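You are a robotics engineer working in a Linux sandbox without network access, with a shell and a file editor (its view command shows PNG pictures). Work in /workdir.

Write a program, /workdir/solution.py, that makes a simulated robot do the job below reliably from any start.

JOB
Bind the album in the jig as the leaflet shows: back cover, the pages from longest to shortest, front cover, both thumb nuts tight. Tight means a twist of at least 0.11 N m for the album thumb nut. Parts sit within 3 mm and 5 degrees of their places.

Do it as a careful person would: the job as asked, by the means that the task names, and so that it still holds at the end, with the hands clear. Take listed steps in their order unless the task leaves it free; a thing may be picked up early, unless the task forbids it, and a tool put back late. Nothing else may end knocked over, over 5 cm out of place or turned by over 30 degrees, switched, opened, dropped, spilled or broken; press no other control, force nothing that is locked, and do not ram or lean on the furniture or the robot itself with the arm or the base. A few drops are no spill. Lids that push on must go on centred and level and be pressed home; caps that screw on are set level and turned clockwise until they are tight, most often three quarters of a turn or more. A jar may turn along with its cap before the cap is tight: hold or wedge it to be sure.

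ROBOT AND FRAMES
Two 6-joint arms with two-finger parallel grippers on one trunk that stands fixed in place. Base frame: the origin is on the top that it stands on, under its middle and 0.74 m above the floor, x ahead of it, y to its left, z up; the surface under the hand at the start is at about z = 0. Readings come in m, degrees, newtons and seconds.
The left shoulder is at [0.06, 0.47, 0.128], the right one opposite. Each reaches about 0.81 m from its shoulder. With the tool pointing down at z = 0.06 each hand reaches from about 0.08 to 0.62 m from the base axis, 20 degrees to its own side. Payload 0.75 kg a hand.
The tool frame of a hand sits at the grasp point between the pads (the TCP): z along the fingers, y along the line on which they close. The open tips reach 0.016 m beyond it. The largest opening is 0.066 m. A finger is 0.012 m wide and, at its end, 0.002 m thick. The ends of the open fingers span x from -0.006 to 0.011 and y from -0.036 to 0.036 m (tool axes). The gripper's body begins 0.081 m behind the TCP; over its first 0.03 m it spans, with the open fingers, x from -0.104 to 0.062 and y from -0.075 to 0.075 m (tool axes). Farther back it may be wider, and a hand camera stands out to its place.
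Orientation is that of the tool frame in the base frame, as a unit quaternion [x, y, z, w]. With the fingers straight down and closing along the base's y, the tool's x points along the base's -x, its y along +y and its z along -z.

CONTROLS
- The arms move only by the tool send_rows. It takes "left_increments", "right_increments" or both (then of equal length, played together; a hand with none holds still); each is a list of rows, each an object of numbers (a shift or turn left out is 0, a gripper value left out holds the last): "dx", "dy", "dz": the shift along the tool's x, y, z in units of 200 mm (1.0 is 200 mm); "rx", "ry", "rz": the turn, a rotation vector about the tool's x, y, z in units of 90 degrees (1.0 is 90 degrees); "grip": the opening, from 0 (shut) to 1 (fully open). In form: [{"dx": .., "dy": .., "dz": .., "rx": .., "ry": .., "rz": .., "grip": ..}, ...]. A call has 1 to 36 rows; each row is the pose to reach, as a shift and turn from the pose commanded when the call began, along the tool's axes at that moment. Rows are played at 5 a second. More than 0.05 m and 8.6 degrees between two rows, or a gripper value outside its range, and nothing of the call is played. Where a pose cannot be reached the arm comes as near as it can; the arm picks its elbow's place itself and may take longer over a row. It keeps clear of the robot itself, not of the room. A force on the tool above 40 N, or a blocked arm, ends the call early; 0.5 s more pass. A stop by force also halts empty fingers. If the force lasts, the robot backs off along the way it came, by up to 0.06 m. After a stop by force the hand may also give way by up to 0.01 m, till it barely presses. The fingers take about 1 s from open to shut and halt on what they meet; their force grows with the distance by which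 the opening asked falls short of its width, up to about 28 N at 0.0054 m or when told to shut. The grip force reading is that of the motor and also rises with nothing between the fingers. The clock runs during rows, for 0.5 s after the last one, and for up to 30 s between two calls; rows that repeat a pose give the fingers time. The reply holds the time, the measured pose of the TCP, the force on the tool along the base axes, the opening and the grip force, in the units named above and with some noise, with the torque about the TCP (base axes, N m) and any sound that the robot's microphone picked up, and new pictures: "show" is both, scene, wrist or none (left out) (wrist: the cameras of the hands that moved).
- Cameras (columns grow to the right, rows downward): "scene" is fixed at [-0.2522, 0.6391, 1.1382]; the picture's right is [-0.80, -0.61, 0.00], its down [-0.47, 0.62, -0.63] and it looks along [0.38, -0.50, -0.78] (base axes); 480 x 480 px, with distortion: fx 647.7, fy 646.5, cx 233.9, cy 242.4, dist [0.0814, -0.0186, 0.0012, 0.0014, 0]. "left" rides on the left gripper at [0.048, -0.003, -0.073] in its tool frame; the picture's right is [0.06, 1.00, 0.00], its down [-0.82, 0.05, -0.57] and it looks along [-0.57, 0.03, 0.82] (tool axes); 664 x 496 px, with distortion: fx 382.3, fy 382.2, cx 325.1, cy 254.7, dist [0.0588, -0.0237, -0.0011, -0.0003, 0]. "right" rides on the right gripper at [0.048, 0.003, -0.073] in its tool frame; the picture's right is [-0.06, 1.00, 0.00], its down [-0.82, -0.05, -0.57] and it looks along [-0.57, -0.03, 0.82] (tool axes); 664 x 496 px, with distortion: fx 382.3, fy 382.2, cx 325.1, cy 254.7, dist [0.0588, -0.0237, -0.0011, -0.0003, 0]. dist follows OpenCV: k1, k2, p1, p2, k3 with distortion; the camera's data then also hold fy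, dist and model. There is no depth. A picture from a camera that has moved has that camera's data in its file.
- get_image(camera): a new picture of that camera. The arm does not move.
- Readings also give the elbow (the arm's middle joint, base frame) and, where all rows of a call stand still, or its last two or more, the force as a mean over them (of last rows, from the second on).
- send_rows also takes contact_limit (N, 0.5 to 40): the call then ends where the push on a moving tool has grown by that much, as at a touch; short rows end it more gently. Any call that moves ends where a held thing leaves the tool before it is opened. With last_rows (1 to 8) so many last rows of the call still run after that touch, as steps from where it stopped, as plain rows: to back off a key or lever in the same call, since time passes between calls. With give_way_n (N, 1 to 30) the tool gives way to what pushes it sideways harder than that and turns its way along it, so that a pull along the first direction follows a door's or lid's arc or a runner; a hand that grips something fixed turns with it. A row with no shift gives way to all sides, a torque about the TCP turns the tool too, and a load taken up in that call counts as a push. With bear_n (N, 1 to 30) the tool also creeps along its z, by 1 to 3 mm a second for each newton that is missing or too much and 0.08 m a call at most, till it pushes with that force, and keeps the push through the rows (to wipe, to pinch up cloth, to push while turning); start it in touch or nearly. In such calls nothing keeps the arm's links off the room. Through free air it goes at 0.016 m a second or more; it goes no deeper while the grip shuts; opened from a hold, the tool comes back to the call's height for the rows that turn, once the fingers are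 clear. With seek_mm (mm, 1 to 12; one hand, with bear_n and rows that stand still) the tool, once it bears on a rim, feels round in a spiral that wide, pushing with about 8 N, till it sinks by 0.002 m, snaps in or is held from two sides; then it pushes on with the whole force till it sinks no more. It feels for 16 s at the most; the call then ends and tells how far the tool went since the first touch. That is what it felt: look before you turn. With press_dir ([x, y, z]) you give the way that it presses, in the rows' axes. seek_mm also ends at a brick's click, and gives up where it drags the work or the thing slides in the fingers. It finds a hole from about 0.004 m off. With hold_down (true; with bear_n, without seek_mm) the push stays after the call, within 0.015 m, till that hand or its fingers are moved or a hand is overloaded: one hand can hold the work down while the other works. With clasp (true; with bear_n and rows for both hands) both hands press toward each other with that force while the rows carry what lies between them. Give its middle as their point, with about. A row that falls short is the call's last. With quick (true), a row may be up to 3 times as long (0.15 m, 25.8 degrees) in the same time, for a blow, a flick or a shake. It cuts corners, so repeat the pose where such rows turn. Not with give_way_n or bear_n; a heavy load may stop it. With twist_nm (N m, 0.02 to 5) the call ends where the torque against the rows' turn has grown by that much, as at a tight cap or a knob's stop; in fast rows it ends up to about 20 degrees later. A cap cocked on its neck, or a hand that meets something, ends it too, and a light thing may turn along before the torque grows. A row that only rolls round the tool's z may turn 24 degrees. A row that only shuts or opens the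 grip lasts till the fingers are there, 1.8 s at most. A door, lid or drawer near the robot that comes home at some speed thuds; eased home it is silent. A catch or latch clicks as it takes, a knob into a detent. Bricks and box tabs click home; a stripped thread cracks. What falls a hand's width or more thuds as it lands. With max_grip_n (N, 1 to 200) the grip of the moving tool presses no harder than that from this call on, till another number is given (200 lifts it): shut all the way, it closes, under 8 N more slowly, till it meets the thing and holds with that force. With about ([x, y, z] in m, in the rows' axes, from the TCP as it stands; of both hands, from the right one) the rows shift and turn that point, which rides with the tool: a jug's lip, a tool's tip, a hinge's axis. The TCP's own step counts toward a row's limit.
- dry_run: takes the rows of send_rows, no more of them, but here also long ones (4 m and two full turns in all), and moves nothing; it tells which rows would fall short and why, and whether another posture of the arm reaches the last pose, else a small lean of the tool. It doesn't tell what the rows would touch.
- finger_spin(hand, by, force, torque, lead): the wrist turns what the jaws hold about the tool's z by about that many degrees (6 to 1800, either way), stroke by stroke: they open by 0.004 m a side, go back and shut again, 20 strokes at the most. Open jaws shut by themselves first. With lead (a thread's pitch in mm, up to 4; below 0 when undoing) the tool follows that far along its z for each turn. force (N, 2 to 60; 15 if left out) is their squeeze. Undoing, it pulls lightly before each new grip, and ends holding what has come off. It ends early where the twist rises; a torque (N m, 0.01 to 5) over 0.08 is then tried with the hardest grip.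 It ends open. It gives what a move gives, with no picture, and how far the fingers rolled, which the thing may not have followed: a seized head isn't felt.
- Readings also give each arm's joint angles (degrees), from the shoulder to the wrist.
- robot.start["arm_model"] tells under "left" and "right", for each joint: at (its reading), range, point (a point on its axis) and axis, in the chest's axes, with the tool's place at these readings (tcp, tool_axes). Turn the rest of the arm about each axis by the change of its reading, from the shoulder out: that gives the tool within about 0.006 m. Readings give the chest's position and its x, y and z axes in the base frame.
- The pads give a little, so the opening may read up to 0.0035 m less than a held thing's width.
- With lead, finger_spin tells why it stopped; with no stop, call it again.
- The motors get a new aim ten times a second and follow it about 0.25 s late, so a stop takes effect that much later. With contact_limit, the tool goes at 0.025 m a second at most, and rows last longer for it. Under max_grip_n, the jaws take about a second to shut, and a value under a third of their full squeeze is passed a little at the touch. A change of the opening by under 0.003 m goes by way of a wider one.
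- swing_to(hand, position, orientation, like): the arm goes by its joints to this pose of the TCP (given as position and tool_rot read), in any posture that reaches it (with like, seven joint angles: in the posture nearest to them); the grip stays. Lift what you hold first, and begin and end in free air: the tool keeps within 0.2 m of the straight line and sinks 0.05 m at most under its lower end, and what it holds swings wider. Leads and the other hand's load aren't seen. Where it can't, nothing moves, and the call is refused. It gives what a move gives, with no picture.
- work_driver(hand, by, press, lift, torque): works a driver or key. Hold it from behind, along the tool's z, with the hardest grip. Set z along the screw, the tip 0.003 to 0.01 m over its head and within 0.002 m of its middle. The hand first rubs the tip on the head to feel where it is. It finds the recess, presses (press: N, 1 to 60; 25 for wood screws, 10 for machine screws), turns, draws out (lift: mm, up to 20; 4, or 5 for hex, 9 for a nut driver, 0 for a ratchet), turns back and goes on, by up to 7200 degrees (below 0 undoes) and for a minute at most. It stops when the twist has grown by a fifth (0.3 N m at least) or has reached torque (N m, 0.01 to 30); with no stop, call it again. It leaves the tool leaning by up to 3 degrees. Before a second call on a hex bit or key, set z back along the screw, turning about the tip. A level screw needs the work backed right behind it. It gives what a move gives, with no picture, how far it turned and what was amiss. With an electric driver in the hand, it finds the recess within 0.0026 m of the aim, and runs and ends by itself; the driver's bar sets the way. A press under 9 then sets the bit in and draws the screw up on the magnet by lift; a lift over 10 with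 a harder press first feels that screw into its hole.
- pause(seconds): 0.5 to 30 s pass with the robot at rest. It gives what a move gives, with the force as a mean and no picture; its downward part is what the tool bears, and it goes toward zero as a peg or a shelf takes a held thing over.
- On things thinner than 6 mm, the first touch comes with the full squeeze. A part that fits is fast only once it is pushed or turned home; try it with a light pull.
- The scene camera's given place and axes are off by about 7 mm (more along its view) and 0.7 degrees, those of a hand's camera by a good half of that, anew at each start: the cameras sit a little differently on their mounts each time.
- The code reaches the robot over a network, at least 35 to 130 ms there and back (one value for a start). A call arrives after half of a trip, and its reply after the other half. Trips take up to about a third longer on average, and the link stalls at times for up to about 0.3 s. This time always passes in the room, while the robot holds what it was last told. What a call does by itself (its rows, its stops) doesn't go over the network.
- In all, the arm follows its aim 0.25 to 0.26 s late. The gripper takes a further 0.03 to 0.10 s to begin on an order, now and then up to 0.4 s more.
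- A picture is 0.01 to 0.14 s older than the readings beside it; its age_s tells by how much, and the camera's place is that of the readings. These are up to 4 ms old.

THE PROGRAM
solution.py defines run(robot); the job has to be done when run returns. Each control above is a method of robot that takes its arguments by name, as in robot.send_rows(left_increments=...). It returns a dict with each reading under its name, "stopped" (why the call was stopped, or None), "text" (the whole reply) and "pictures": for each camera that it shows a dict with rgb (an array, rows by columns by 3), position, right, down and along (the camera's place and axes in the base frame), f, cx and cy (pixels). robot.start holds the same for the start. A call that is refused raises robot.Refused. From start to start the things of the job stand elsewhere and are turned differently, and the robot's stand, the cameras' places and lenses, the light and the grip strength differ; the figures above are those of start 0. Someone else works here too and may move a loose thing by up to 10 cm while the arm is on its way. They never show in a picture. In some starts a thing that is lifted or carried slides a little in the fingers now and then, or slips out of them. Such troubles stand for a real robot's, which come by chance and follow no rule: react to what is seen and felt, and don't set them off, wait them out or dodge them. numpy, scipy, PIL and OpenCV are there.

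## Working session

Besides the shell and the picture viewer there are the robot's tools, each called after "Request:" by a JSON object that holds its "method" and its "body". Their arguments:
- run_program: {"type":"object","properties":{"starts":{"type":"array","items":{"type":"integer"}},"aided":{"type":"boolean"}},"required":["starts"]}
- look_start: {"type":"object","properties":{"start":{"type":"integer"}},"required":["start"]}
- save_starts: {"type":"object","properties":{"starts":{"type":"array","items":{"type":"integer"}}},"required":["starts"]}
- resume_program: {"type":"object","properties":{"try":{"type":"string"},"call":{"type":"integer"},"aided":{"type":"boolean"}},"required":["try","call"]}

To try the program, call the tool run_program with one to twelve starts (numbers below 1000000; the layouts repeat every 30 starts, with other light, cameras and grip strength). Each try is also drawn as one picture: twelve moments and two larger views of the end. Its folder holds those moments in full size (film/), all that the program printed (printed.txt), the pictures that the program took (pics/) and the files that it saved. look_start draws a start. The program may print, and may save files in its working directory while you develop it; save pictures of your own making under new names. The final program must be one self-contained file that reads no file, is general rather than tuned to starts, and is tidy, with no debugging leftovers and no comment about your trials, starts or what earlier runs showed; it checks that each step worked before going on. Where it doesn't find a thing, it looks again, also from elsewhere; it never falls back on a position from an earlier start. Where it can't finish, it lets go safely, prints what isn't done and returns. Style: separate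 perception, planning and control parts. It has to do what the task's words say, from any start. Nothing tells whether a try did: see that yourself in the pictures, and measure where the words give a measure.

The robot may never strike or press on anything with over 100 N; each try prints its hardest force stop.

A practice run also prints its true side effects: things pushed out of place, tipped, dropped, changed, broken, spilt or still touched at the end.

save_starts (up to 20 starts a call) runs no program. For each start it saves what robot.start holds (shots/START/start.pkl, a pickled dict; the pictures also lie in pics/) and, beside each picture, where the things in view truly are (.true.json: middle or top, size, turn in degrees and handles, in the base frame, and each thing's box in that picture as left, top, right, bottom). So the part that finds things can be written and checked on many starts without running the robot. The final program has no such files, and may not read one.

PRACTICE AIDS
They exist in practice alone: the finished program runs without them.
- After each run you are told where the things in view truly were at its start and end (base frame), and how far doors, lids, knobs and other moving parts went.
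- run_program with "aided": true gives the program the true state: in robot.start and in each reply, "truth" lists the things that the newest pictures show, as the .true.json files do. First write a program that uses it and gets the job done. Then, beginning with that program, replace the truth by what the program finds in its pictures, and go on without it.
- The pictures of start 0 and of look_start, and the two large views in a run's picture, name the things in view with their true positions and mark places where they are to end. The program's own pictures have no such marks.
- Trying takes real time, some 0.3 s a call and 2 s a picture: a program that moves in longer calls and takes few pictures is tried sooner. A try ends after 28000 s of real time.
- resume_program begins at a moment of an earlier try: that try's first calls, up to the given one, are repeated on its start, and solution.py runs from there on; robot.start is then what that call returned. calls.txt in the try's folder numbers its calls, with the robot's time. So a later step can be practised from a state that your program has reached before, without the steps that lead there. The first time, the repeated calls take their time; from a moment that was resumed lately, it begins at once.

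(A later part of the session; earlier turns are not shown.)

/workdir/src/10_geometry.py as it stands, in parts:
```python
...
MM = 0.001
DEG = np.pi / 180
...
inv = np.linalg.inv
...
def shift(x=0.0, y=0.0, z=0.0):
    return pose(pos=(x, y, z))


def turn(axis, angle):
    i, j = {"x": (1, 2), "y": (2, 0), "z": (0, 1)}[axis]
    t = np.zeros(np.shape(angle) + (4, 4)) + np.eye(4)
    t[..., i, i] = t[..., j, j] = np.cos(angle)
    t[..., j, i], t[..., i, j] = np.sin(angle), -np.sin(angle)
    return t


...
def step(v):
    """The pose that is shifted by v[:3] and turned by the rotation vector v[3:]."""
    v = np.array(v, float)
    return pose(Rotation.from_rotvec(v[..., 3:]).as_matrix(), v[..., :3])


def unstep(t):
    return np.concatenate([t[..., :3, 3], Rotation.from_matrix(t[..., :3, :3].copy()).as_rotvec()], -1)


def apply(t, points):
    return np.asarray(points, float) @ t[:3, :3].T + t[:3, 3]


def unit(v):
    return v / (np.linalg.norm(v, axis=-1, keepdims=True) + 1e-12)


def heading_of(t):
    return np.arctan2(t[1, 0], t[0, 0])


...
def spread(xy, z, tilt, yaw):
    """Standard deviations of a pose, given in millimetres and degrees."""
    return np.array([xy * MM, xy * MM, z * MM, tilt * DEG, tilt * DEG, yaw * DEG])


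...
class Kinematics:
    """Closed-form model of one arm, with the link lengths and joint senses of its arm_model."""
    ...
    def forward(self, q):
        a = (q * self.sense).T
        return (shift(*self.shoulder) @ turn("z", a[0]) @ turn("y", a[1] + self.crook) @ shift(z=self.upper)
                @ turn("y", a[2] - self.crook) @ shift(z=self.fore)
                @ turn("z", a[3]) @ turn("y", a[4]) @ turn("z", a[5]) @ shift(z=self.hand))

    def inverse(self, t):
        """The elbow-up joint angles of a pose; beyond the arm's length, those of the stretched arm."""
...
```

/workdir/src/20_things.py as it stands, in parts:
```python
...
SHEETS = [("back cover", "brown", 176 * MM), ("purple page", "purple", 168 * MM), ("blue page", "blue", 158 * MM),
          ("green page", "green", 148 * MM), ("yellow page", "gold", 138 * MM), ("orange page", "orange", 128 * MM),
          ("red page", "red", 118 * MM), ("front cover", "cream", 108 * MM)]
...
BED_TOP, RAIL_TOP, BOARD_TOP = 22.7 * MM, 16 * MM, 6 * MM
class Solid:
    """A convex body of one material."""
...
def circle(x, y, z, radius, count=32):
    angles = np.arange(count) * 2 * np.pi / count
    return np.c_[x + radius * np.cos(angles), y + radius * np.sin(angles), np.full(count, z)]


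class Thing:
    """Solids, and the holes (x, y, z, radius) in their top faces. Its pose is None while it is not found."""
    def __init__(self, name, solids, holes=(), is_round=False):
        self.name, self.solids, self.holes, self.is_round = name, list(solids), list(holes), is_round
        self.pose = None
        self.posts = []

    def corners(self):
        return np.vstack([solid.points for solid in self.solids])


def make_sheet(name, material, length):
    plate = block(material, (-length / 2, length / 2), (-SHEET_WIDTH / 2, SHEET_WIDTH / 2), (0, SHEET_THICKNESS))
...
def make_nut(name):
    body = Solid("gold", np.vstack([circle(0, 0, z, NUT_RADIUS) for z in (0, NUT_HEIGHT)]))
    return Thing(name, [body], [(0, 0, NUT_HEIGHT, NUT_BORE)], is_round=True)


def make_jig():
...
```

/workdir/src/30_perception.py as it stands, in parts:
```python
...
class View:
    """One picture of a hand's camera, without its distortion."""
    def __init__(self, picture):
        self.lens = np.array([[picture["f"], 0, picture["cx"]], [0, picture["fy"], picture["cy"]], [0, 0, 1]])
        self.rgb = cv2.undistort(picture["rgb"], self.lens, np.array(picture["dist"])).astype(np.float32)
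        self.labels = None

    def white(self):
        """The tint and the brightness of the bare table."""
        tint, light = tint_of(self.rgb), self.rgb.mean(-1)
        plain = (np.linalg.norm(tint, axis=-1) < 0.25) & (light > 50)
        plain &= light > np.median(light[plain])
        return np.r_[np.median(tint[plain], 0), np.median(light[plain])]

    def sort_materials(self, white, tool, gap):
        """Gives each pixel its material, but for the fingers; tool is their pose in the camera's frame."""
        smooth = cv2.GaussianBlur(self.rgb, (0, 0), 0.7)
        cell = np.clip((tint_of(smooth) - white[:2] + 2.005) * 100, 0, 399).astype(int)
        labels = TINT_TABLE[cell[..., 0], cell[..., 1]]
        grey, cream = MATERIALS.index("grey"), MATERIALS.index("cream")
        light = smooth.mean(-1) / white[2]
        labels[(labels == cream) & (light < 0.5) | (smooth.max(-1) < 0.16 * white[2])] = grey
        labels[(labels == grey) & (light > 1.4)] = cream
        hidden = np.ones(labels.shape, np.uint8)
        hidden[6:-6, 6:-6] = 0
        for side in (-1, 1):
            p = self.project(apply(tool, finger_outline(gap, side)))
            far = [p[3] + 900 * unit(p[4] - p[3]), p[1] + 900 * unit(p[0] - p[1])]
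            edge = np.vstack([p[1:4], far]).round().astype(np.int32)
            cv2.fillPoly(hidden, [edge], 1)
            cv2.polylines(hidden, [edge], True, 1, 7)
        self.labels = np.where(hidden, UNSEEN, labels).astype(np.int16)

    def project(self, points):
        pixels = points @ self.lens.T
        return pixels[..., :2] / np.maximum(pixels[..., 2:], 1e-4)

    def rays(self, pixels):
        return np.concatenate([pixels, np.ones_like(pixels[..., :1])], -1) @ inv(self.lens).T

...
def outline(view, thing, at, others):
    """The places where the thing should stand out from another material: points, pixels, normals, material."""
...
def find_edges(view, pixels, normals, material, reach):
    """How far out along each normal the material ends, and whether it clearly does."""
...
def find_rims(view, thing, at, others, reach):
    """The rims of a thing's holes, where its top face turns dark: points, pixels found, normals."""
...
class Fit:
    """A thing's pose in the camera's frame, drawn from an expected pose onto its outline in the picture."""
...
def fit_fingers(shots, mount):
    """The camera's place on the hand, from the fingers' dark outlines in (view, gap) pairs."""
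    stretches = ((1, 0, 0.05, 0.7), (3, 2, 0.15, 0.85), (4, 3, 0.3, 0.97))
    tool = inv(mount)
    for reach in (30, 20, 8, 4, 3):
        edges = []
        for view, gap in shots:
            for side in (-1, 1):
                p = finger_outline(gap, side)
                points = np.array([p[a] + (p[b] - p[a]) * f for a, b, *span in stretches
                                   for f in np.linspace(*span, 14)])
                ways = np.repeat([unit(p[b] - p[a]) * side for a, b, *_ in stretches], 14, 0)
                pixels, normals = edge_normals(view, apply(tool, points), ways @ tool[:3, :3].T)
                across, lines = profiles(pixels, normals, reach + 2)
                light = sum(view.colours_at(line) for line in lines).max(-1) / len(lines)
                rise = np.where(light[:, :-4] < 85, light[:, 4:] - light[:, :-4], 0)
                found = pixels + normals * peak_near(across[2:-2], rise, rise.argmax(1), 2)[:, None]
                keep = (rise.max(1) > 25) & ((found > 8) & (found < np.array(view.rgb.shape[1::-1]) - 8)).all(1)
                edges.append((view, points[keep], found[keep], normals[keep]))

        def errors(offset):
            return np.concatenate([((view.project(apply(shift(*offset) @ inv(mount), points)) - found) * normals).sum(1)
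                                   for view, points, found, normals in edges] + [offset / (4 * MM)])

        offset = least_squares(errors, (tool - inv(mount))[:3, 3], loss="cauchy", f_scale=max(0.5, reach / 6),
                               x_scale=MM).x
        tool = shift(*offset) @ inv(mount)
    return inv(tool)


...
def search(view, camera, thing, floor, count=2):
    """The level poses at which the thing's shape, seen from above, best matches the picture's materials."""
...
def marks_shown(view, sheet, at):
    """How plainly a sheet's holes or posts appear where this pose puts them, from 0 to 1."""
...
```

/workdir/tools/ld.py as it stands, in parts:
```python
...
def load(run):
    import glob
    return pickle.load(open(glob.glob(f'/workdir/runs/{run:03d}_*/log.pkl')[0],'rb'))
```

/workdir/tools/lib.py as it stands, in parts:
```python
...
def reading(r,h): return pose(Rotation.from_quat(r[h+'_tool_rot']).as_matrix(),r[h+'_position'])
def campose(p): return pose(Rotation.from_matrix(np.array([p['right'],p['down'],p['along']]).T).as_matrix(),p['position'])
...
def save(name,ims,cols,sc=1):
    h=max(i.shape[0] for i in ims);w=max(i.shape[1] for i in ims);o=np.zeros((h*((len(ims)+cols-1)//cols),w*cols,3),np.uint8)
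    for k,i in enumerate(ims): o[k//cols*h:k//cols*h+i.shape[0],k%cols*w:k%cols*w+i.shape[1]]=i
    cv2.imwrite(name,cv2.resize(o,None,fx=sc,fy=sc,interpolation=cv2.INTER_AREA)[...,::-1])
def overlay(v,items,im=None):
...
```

View /workdir/view/m.png

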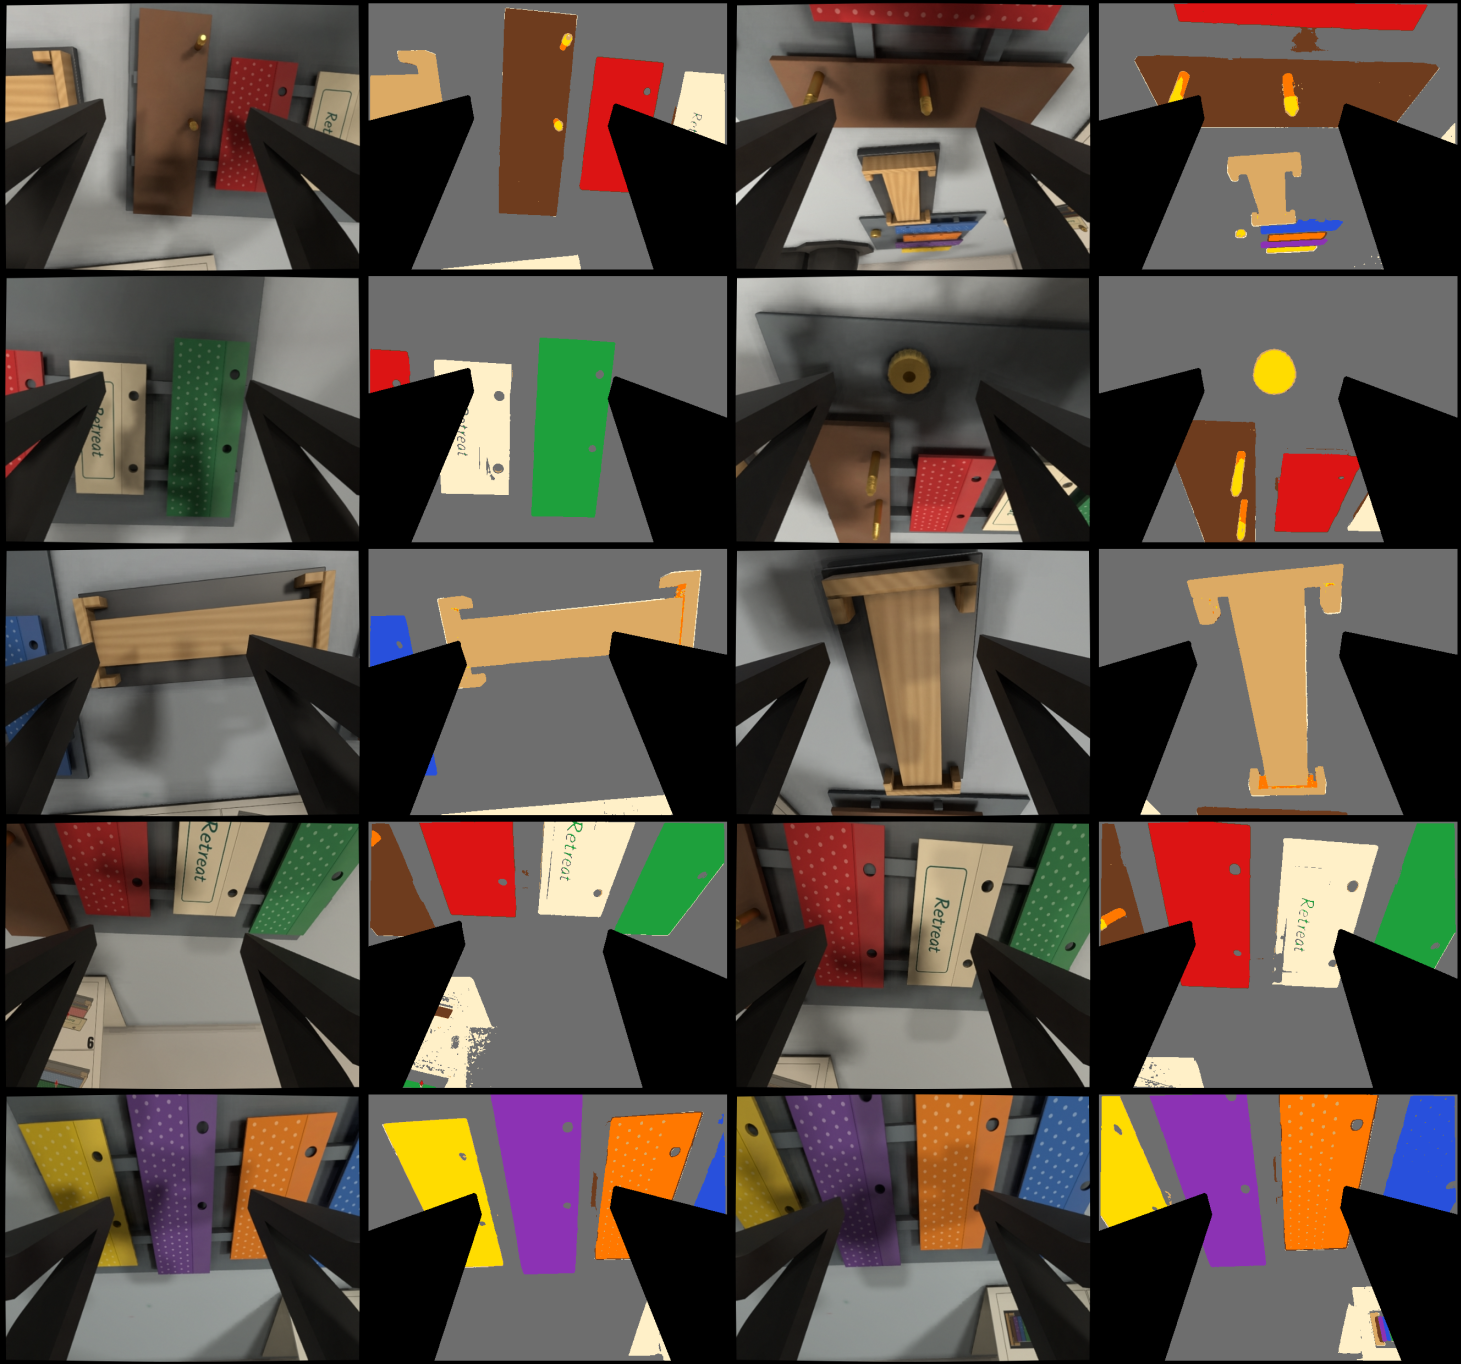

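```bash
cd /workdir; python3 - <<'E'
p='src/30_perception.py';s=open(p).read()
s=s.replace('''        self.rgb = cv2.undistort(picture["rgb"], self.lens, np.array(picture["dist"])).astype(np.float32)
''','''        self.rgb = cv2.undistort(picture["rgb"], self.lens, np.array(picture["dist"])).astype(np.float32)
        frame = np.pad(np.full(np.array(self.rgb.shape[:2]) - 8, 255, np.uint8), 4)
        self.border = cv2.undistort(frame, self.lens, np.array(picture["dist"])) < 255
''')
s=s.replace('''        hidden = np.ones(labels.shape, np.uint8)
        hidden[6:-6, 6:-6] = 0
''','''        hidden = self.border.astype(np.uint8)
''')
s=s.replace("(light < 0.5)","(light < 0.35)")
s=s.replace('''((found > 8) & (found < np.array(view.rgb.shape[1::-1]) - 8)).all(1)''','''((found > 15) & (found < np.array(view.rgb.shape[1::-1]) - 15)).all(1)''')
open(p,'w').write(s)
p='src/20_things.py';s=open(p).read()
s=s.replace('''        self.pose = None
        self.posts = []
''','''        self.posts = []
        self.landmark = None

    @property
    def pose(self):
        return self.landmark.pose if self.landmark else None
''')
open(p,'w').write(s)
E
cat > src/40_calibration.py <<'E'


# ======================================================================================
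# Perception: the arms' errors and the things' places, fitted together to all that was seen
# ======================================================================================

class ArmModel:
    """Where an arm's fingers and camera truly are for given joint readings."""

    # Joint offsets, sag of shoulder and elbow, shift of the base, step from the flange to the fingers.
    DOUBT = np.r_[np.array([3, 3, 3, 5, 5, 5, 0.5, 0.5]) * DEG, [2 * MM] * 3, spread(1.5, 1.5, 0.5, 0.5)]

    def __init__(self, kinematics, mount):
        self.kinematics, self.mount = kinematics, mount
        self.errors = np.zeros(len(self.DOUBT))

    def offsets(self, q, errors):
        angles = q * self.kinematics.sense
        upper, fore = np.sin(angles[..., 1]), np.sin(angles[..., 1] + angles[..., 2])
        sag = np.zeros(q.shape)
        sag[..., 1], sag[..., 2] = errors[6] * (upper + fore), errors[7] * fore
        return errors[:6] + sag

    def tool(self, q, change=0.0):
        errors = self.errors + change
        return shift(*errors[8:11]) @ self.kinematics.forward(q + self.offsets(q, errors)) @ step(errors[11:])

    def camera(self, q, change=0.0):
        return self.tool(q, change) @ self.mount

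    def readings_for(self, tool):
        true = self.kinematics.inverse(shift(*-self.errors[8:11]) @ tool @ inv(step(self.errors[11:])))
        return true - self.offsets(true - self.errors[:6], self.errors)


class Landmark:
    """The pose of a thing while it rests; floor is the height of what it lies flat on, if that is known."""

    def __init__(self, at, floor=None):
        self.pose, self.floor = at, floor


class Sighting:
    """What one fit tells about a landmark's pose in a camera's frame."""

    def __init__(self, model, q, landmark, fit):
        self.model, self.q, self.landmark, self.at = model, q, landmark, fit.linearised
        blur = 0.2 + 1.2 * np.linalg.norm(self.at[:3, 3])
        soften = inv(np.eye(6) + fit.information * spread(blur, blur, 0.15, 0.15) ** 2)
        values, vectors = np.linalg.eigh(soften @ fit.information)
        root = np.sqrt(np.maximum(values, 1e-6))
        self.root, self.bias = root[:, None] * vectors.T, vectors.T @ soften @ fit.pull / root
        self.misfit = 0.0


def calibrate(sightings, rounds=3):
    """Refines the arms' errors and the landmarks' poses by robust Gauss-Newton steps."""
    models = list({id(s.model): s.model for s in sightings}.values())
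    landmarks = list({id(s.landmark): s.landmark for s in sightings}.values())
    size = len(ArmModel.DOUBT)
    first = size * len(models)
    for _ in range(rounds):
        normal = np.eye(first + 6 * len(landmarks)) * 100
        pull = np.zeros(len(normal))
        for m, model in enumerate(models):
            own = np.arange(m * size, (m + 1) * size)
            normal[own, own] += ArmModel.DOUBT ** -2
            pull[own] -= model.errors / ArmModel.DOUBT ** 2
            group = [s for s in sightings if s.model is model]
            q, seen, poses = [np.array(a) for a in zip(*[(s.q, s.at, s.landmark.pose) for s in group])]
            gaps = np.stack([unstep(inv(model.camera(q, change) @ seen) @ poses)
                             for change in np.vstack([np.zeros(size), 1e-5 * np.eye(size)])], -1)
            for s, gap in zip(group, gaps):
                error = s.root @ gap[:, 0] - s.bias
                s.misfit = np.linalg.norm(error)
                slopes = s.root @ np.c_[(gap[:, 1:] - gap[:, :1]) / 1e-5, np.eye(6)]
                columns = np.r_[own, first + 6 * landmarks.index(s.landmark) + np.arange(6)]
                weight = 1 / np.hypot(1, s.misfit / 3)
                normal[np.ix_(columns, columns)] += weight * slopes.T @ slopes
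                pull[columns] -= weight * slopes.T @ error
        for k, landmark in enumerate(landmarks):
            if landmark.floor is not None:
                columns = first + 6 * k + np.array([2, 3, 4])
                stiffness = spread(1, 0.1, 0.05, 1)[2:5] ** -2
                t = landmark.pose
                normal[columns, columns] += stiffness
                pull[columns] -= stiffness * (t[2, 3] - landmark.floor, t[2, 1], -t[2, 0])
        change = np.linalg.solve(normal, pull)
        for m, model in enumerate(models):
            model.errors = model.errors + change[m * size:(m + 1) * size]
        for k, landmark in enumerate(landmarks):
            landmark.pose = landmark.pose @ step(change[first + 6 * k:first + 6 * k + 6])
E
cat > tools/t3.py <<'E'
exec(open('/workdir/tools/lib.py').read())
import sys
run=sys.argv[1]; st=pickle.load(open(f'shots/{run.split("start")[1]}/start.pkl','rb'))
L=pickle.load(open(f'runs/{run}/log.pkl','rb'))
things=[make_sheet(*s) for s in SHEETS]+[make_jig(),make_nut('n1'),make_nut('n2')]
shots=[];models={}
for h in('left','right'):
    R=[x[1] for x in L if h in x[1]['pictures']]
    V=[View(r['pictures'][h]) for r in R]; W=np.median([v.white() for v in V],0)
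    M=fit_fingers([(v,r[h+'_finger_gap']) for v,r in zip(V[:3],R)],inv(reading(R[0],h))@campose(R[0]['pictures'][h]))
    m=models[h]=ArmModel(Kinematics(st['arm_model'][h],np.array(st['chest position'])),M)
    for v,r in zip(V,R): v.sort_materials(W,inv(M),r[h+'_finger_gap']); shots.append((h,m,m.kinematics.inverse(reading(r,h)),v))
S=[];t=time.time()
sel=shots if len(shots)<20 else shots[::4]
for k,(h,m,q,v) in enumerate(sel):
    C=m.camera(q); msg=[]
    for th in things[:9]:
        floor=0 if th.name=='jig' else RAIL_TOP
        for sc,T in search(v,C,th,floor,1):
            best=None
            for fl in ((0,) if th.name=='jig' else (0,np.pi)):
                f=Fit(v,th,inv(C)@T@turn('z',fl),spread(10,20,6,6),reaches=(20,12,6,3,2))
                f.marks=1 if th.name=='jig' else marks_shown(v,th,f.at)
                if best is None or f.marks>best.marks: best=f
            f=best; ok=f.share>0.7 and f.count>40 and f.marks>0.25 and f.doubt[0]<2*MM
            msg.append('%s %.2f %.2f %d %.2f%s'%(th.name[:4],sc,f.share,f.count,f.marks,'*' if ok else ''))
            if ok:
                if not th.landmark: th.landmark=Landmark(C@f.at,floor)
                at=f.at
                if th.name=='jig' and np.cos(heading_of(C@at)-heading_of(th.pose))<0: f=Fit(v,th,at@turn('z',np.pi),spread(10,20,6,6),reaches=(3,2))
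                S.append(Sighting(m,q,th.landmark,f))
    print(k,h,' | '.join(msg))
print(time.time()-t); t=time.time(); calibrate(S,10); print(time.time()-t,np.array([s.misfit for s in S]))
for rep in range(2):
  S=[];ims=[];t=time.time()
  for h,m,q,v in shots:
    C=m.camera(q);items=[]
    for th in things:
        if th.landmark:
            oth=[(o,inv(C)@o.pose) for o in things if o is not th and o.landmark]
            f=Fit(v,th,inv(C)@th.pose,spread(3,2,1,2),oth)
            if f.share>0.6 and f.count>30: S.append(Sighting(m,q,th.landmark,f)); S[-1].name=th.name; S[-1].fit=f;S[-1].view=v;S[-1].th=th;S[-1].oth=oth
            items.append((th,f.at,oth))
    if rep: ims.append(overlay(v,items))
  print('fits',time.time()-t);calibrate(S,4); print(np.array([s.misfit for s in S]))
for h,m in models.items(): print(h,m.errors[:8]/DEG,m.errors[8:14]/MM,m.errors[14:]/DEG)
T={}
for f in glob.glob(f'shots/{run.split("start")[1]}/pics/*.true.json'):
    for x in json.load(open(f))['things']: T[x['name'],x['size'][0]]=x
for th in things:
    if th.landmark:
        x=min(T.values(),key=lambda x:np.hypot(*(th.pose[:2,3]-x['centre'][:2])))
        print(th.name,(th.pose[:2,3]-x['centre'][:2])/MM,round(heading_of(th.pose)/DEG,1),x['yaw'])
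save('view/m.png',ims[:12] if len(ims)<20 else ims[::5],3,0.75)
for s in S: s.view.border=None
pickle.dump(S,open(f'view/S_{run}.pkl','wb')) if len(shots)<20 else 0
E
python3 tools/t3.py 005_start19
```

```text
0 left back 0.40 0.79 90 0.50* | gree 0.41 0.99 70 0.50* | red  0.87 1.00 101 1.00* | fron 0.80 1.00 93 1.00*
1 left back 0.79 0.82 216 0.81* | red  0.60 1.00 106 0.50* | fron 0.39 1.00 31 0.00
2 left back 0.61 0.77 222 0.62* | purp 0.66 0.73 43 0.00 | blue 0.67 0.81 61 0.00 | yell 0.67 0.74 29 0.00 | oran 0.68 0.98 55 0.00 | jig 0.54 0.90 150 1.00*
3 left gree 0.89 1.00 172 1.00* | fron 0.69 1.00 111 1.00*
4 left back 0.69 0.67 115 0.75 | red  0.84 0.99 133 0.38*
5 right fron 0.58 0.52 49 0.00
6 right fron 0.59 0.47 65 0.25
7 right jig 0.66 0.94 231 1.00*
8 right jig 0.36 0.75 127 1.00
9 right jig 0.78 0.77 277 1.00*
10 right back 0.59 0.65 74 0.00 | jig 0.72 0.92 216 1.00*
11 right back 0.81 0.80 175 0.50* | red  0.62 0.91 60 0.00 | jig 0.36 0.86 169 1.00*
12 right blue 0.46 0.76 57 0.00 | fron 0.68 0.44 32 0.00
38.1823410987854
0.13711810111999512 [5.43 5.1  1.55 0.93 4.28 2.28 4.73 2.   2.28 3.09 3.62 0.92 6.42 2.17 4.96 1.53]
fits 2.2507236003875732
[ 5.02  4.72  1.53  1.11  3.61  3.    1.82  2.97  4.52  1.96  2.27  2.31  3.66  5.83  4.17  1.83  2.16 12.85  1.27  6.23  3.85  1.16  6.5   2.02  2.31  4.32]
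fits 2.156571865081787
[ 5.04  4.72  1.52  1.12  3.5   3.04  1.8   2.88  4.52  1.92  2.28  2.31  3.66  5.83  4.16  1.78  2.29 13.44  1.29  6.14  4.06  1.18  6.71  1.91  2.38  4.49]
left [ 0.91  1.28 -0.04 -3.62 -0.85 -3.65 -0.17 -0.8 ] [-0.09 -1.64  2.94 -0.48 -0.92 -0.16] [-0.46  0.42  0.04]
right [ 0.05  0.03  0.48 -0.9  -1.02  1.67  0.15 -0.4 ] [-0.22  1.29  1.73  0.2  -1.43 -3.97] [-0.31 -0.29  0.02]
back cover [ 4.61 -1.35] -6.2 -6.0
green page [5.27 0.45] -6.5 -6.0
red page [ 5.13 -0.47] -6.3 -6.0
front cover [5.8  0.21] -6.4 -6.0
jig [ 5.66 -0.78] 90.2 -90.0
```

View /workdir/view/m.png

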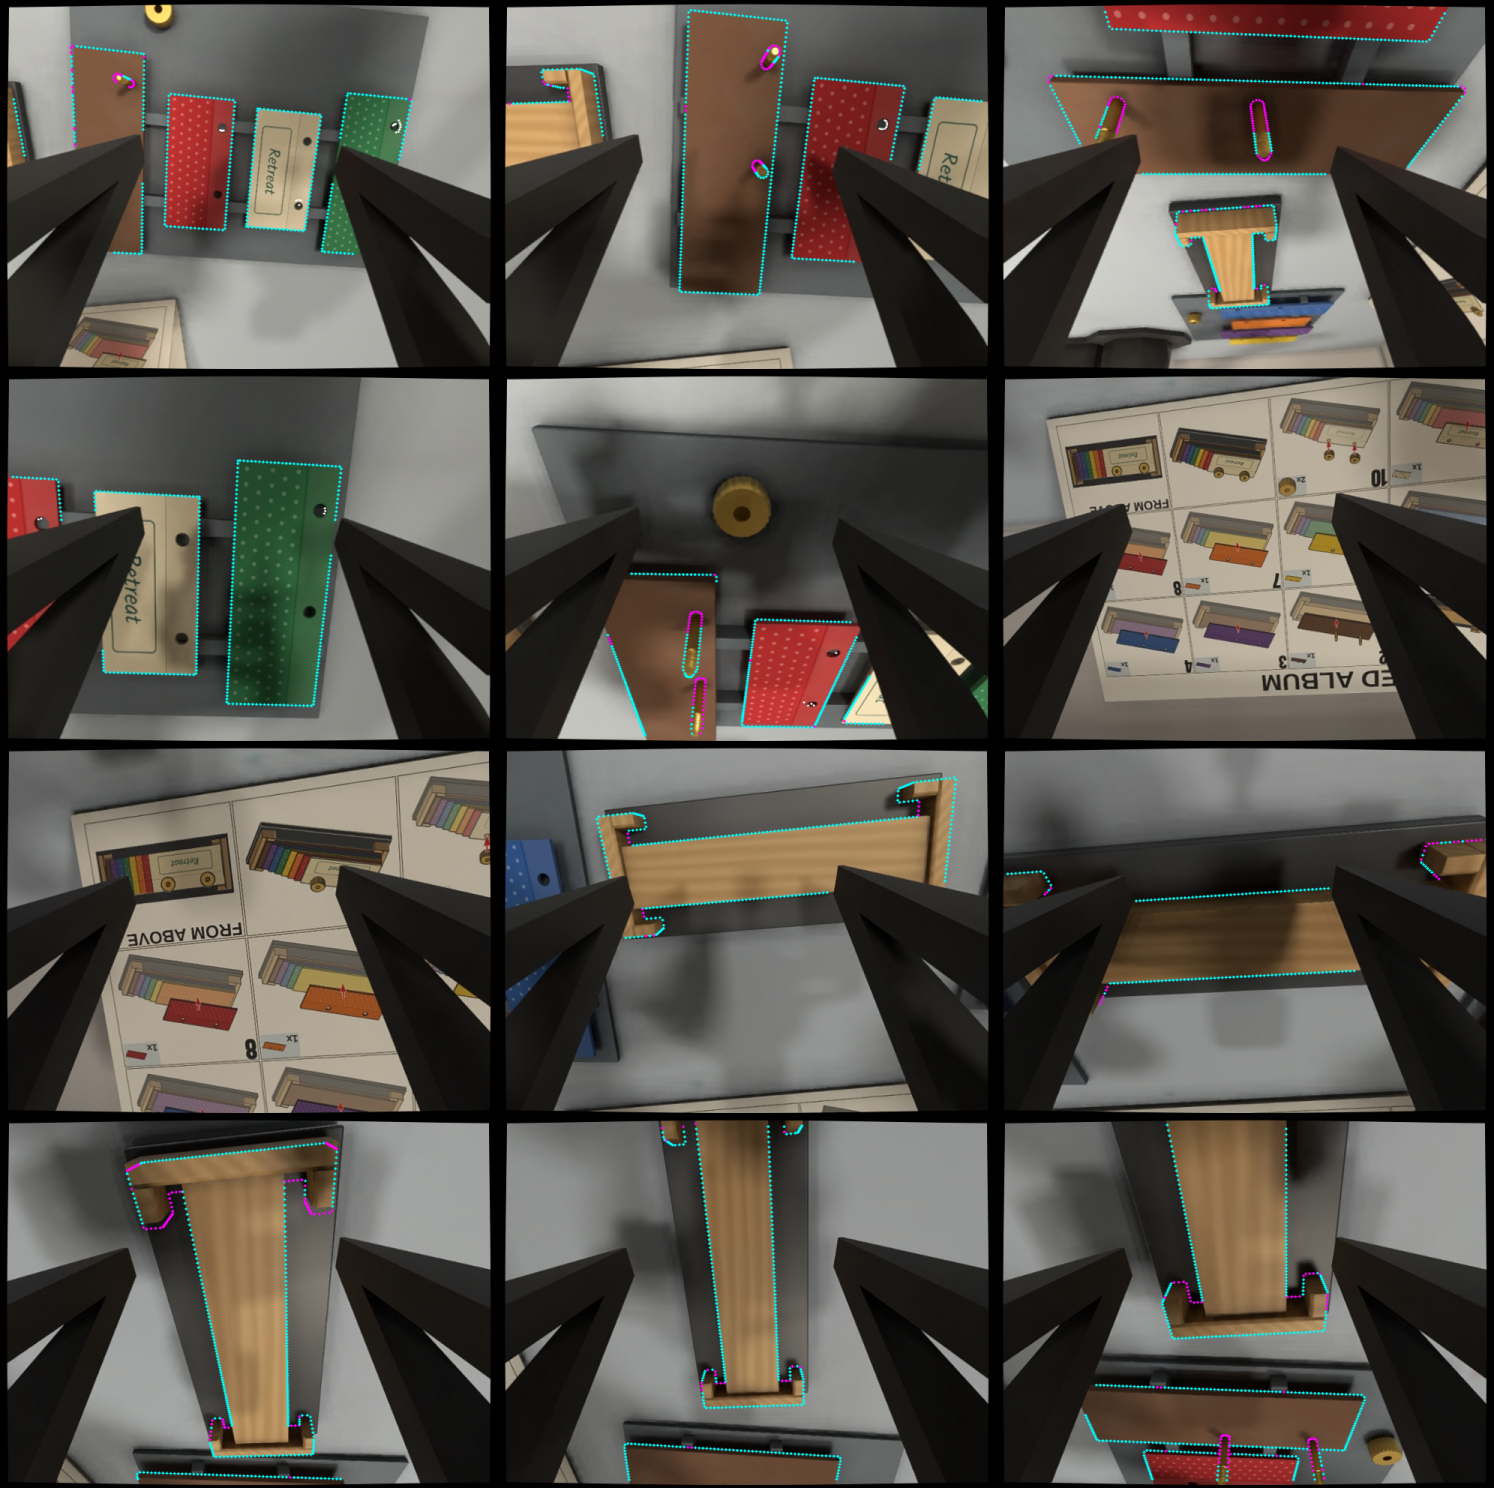

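```bash
cd /workdir; cat > tools/t4.py <<'E'
exec(open('/workdir/tools/lib.py').read())
S=pickle.load(open('view/S_005_start19.pkl','rb'))
J=[s for s in S if s.name=='jig']
ims=[]
def crop(s,c,r=70,k=5,wire=True):
    v=s.view; x,y=int(c[0]-r),int(c[1]-r); x=np.clip(x,0,664-2*r); y=np.clip(y,0,496-2*r)
    im=np.ascontiguousarray((255*(cv2.resize(v.rgb[y:y+2*r,x:x+2*r],None,fx=k,fy=k,interpolation=cv2.INTER_CUBIC).clip(0,255)/255)**.6).astype(np.uint8))
    def P(p): return tuple((((v.project(apply(s.fit.at,p))-[x,y])+.5)*k-.5).round().astype(int))
    for so in s.th.solids:
        for a in so.points: cv2.circle(im,P(a),2,(255,0,0),-1)
    for h in s.th.holes:
        for a in circle(*h,16): cv2.circle(im,P(a),1,(255,255,255),-1)
    return im
ims=[crop(J[-3],(190,80)),crop(J[-3],(430,80)),crop(J[-1],(260,260)),crop(J[-1],(410,250))]
G=[s for s in S if s.name=='green page'][1];F=[s for s in S if s.name=='front cover'][2];B=[s for s in S if s.name=='back cover'][2]
ims2=[crop(s,s.view.project(apply(s.fit.at,p)),35,10) for s,p in((G,G.th.holes[0][:3]),(F,F.th.holes[1][:3]),(B,B.th.posts[1]),(B,B.th.posts[0]))]
save('view/m.png',ims+ims2,4,0.55)
E
python3 tools/t4.py
```

```text
(no output)
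```

View /workdir/view/m.png

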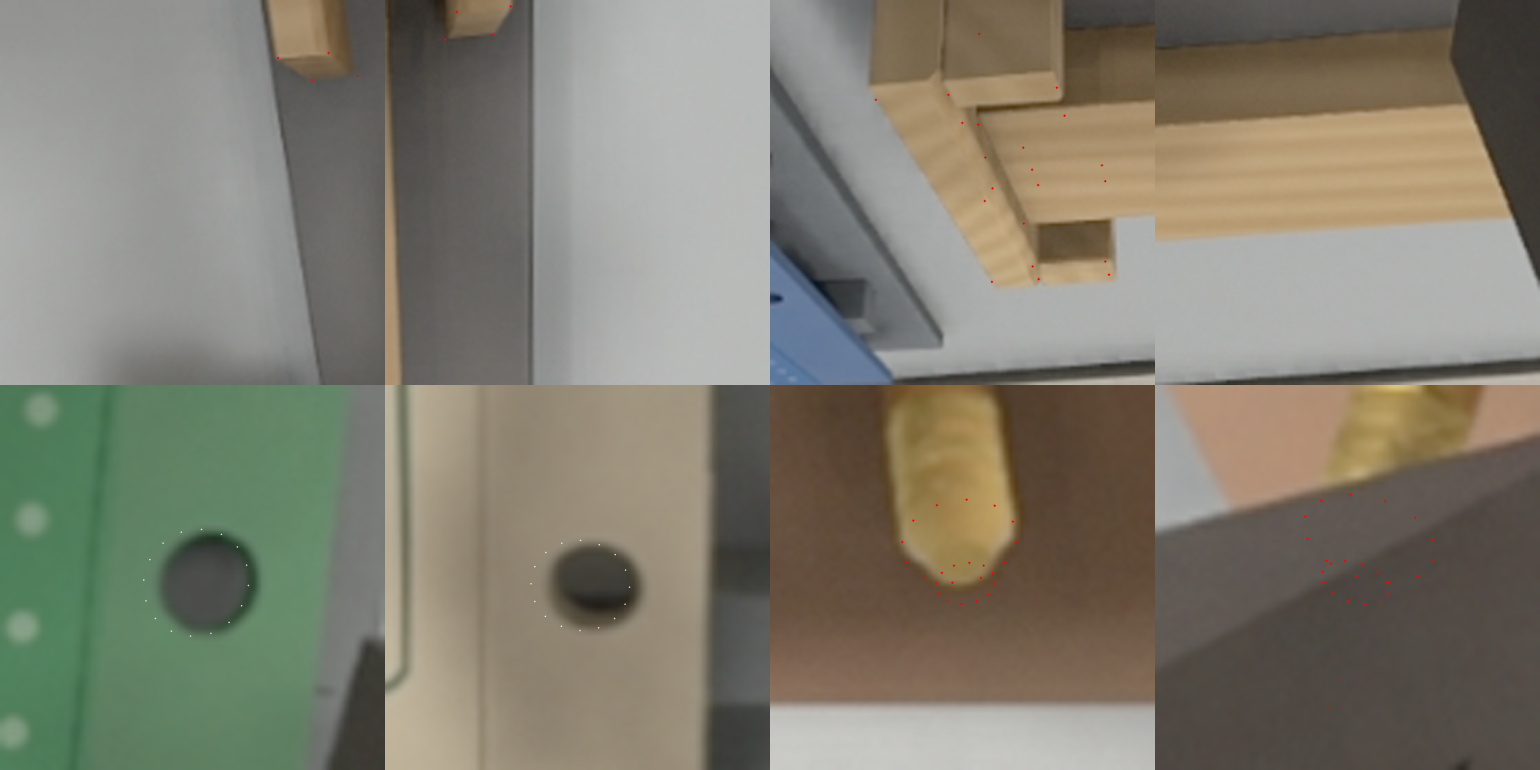

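```bash
cd /workdir; cat > tools/geo.py <<'E'
exec(open('/workdir/tools/lib.py').read())
S=pickle.load(open('view/S_005_start19.pkl','rb'))
def sd(poly,pts):
    a=poly;b=np.roll(poly,-1,0);n=unit(np.c_[(b-a)[:,1],-(b-a)[:,0]])
    if ((poly.mean(0)-a)*n).sum(1).mean()>0: n=-n
    return (pts@n.T-(a*n).sum(1)).max(1)
def hull(v,P):
    p=v.project(P); return p[cv2.convexHull(p.astype(np.float32),returnPoints=False)[:,0]]
def jigpts(g):
    zb,bw,zt,xi,xo,ww,xb,yi,yo,ch,zs,bx=g
    B=lambda xs,ys,zs:[(x,y,z) for x in xs for y in ys for z in zs]
    out=[B((-bx,bx),(-bw,bw),(zb,zt))]
    for e in(-1,1):
        out.append(B((xi*e,xo*e),(-ww,ww),(zb,27-ch))+B(((xi+ch)*e,xo*e),(-ww,ww),(27,)))
        for s in(-1,1): out.append(B((xb*e,xi*e),(yi*s,yo*s),(zb,zs-ch))+B((xb*e,xi*e),((yi+ch)*s,yo*s),(zs,)))
    return [np.array(o)*MM for o in out]
J=[s for s in S if s.name=='jig' and s.fit.count>100]
g=np.array([9,19,22.7,89,97.4,36,76.5,28.6,36,1.5,27,88.]);g0=g.copy();D=np.zeros((len(J),6))
for w in(6,5,4,3,2,2):
    th=Thing('j',[Solid('wood',p) for p in jigpts(g)]);E=[]
    for s,d in zip(J,D):
        at=s.fit.at@step(d);P,px,n,m=outline(s.view,th,at,s.oth);o,ok=find_edges(s.view,px,n,m,w)
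        own=np.argmin([abs((P@so.planes[:,:3].T+so.planes[:,3]).max(1)) for so in th.solids],0)
        E.append((own[ok],(px+n*o[:,None])[ok]))
    def res(x):
        pts=jigpts(x[:12]);out=[(x[:12]-g0)/1.5]
        for s,d,(own,e) in zip(J,x[12:].reshape(-1,6),E):
            at=s.fit.at@step(d/100)
            for k,p in enumerate(pts):
                if (own==k).any():
                    q=apply(at,p)
                    if q[:,2].min()<0.005: continue
                    out.append(sd(hull(s.view,q),e[own==k])*(0.5 if k==0 else 1))
        return np.concatenate(out)
    r=least_squares(res,np.r_[g,D.ravel()*100],loss='cauchy',f_scale=max(.4,w/5),max_nfev=15);g=r.x[:12];D=r.x[12:].reshape(-1,6)/100
    print(w,g,np.median(abs(r.fun)),len(r.fun))
print('zb,bw,zt,xi,xo,ww,xb,yi,yo,ch,zs,bx')
save('view/m.png',[overlay(s.view,[(th,s.fit.at@step(d),s.oth)]) for s,d in zip(J,D)],3,0.75)
# holes
H=[]
for s in S:
    if s.th.holes and s.fit.count>90 and s.fit.doubt[0]<0.5*MM:
        for k,h in enumerate(s.th.holes):
            c=np.array(h)+[0,1*MM,0,-0.3*MM]
            for it in range(3):
                t=Thing('h',[],[tuple(c)]);P,e,n=find_rims(s.view,t,s.fit.at,[],2)
                if len(P)<12: break
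                R=s.view.rays(e)@s.fit.at[:3,:3];o=inv(s.fit.at)[:3,3];X=o+R*((c[2]-o[2])/R[:,2])[:,None]
                c[[0,1,3]]=least_squares(lambda x:np.hypot(X[:,0]-x[0],X[:,1]-x[1])-x[2],c[[0,1,3]],loss='cauchy',f_scale=2e-4).x
            else: print(s.name,k,(c-h)/MM,len(P))
E
python3 tools/geo.py
```

```text
6 [ 9.62 19.03 22.   89.32 96.86 36.22 76.61 29.11 36.25 -0.   26.86 87.99] 0.1400870061881676 1483
5 [ 9.62 19.   22.06 89.47 96.82 36.16 76.56 29.12 36.2  -0.   26.84 87.99] 0.136588888389106 1522
4 [ 9.7  19.   22.05 89.62 96.78 36.13 76.46 29.06 36.17  0.01 26.86 88.01] 0.1291534410573547 1518
3 [10.19 19.03 21.88 89.16 97.07 36.14 76.45 28.93 36.14  1.21 26.83 88.06] 0.09828024077384612 1513
2 [10.39 19.02 22.   89.14 97.21 36.11 76.41 28.86 36.1   1.16 26.92 88.  ] 0.08585279610208119 1466
2 [10.43 19.01 22.03 89.15 97.21 36.11 76.4  28.85 36.09  1.11 26.93 88.  ] 0.08533701689611917 1455
zb,bw,zt,xi,xo,ww,xb,yi,yo,ch,zs,bx
```

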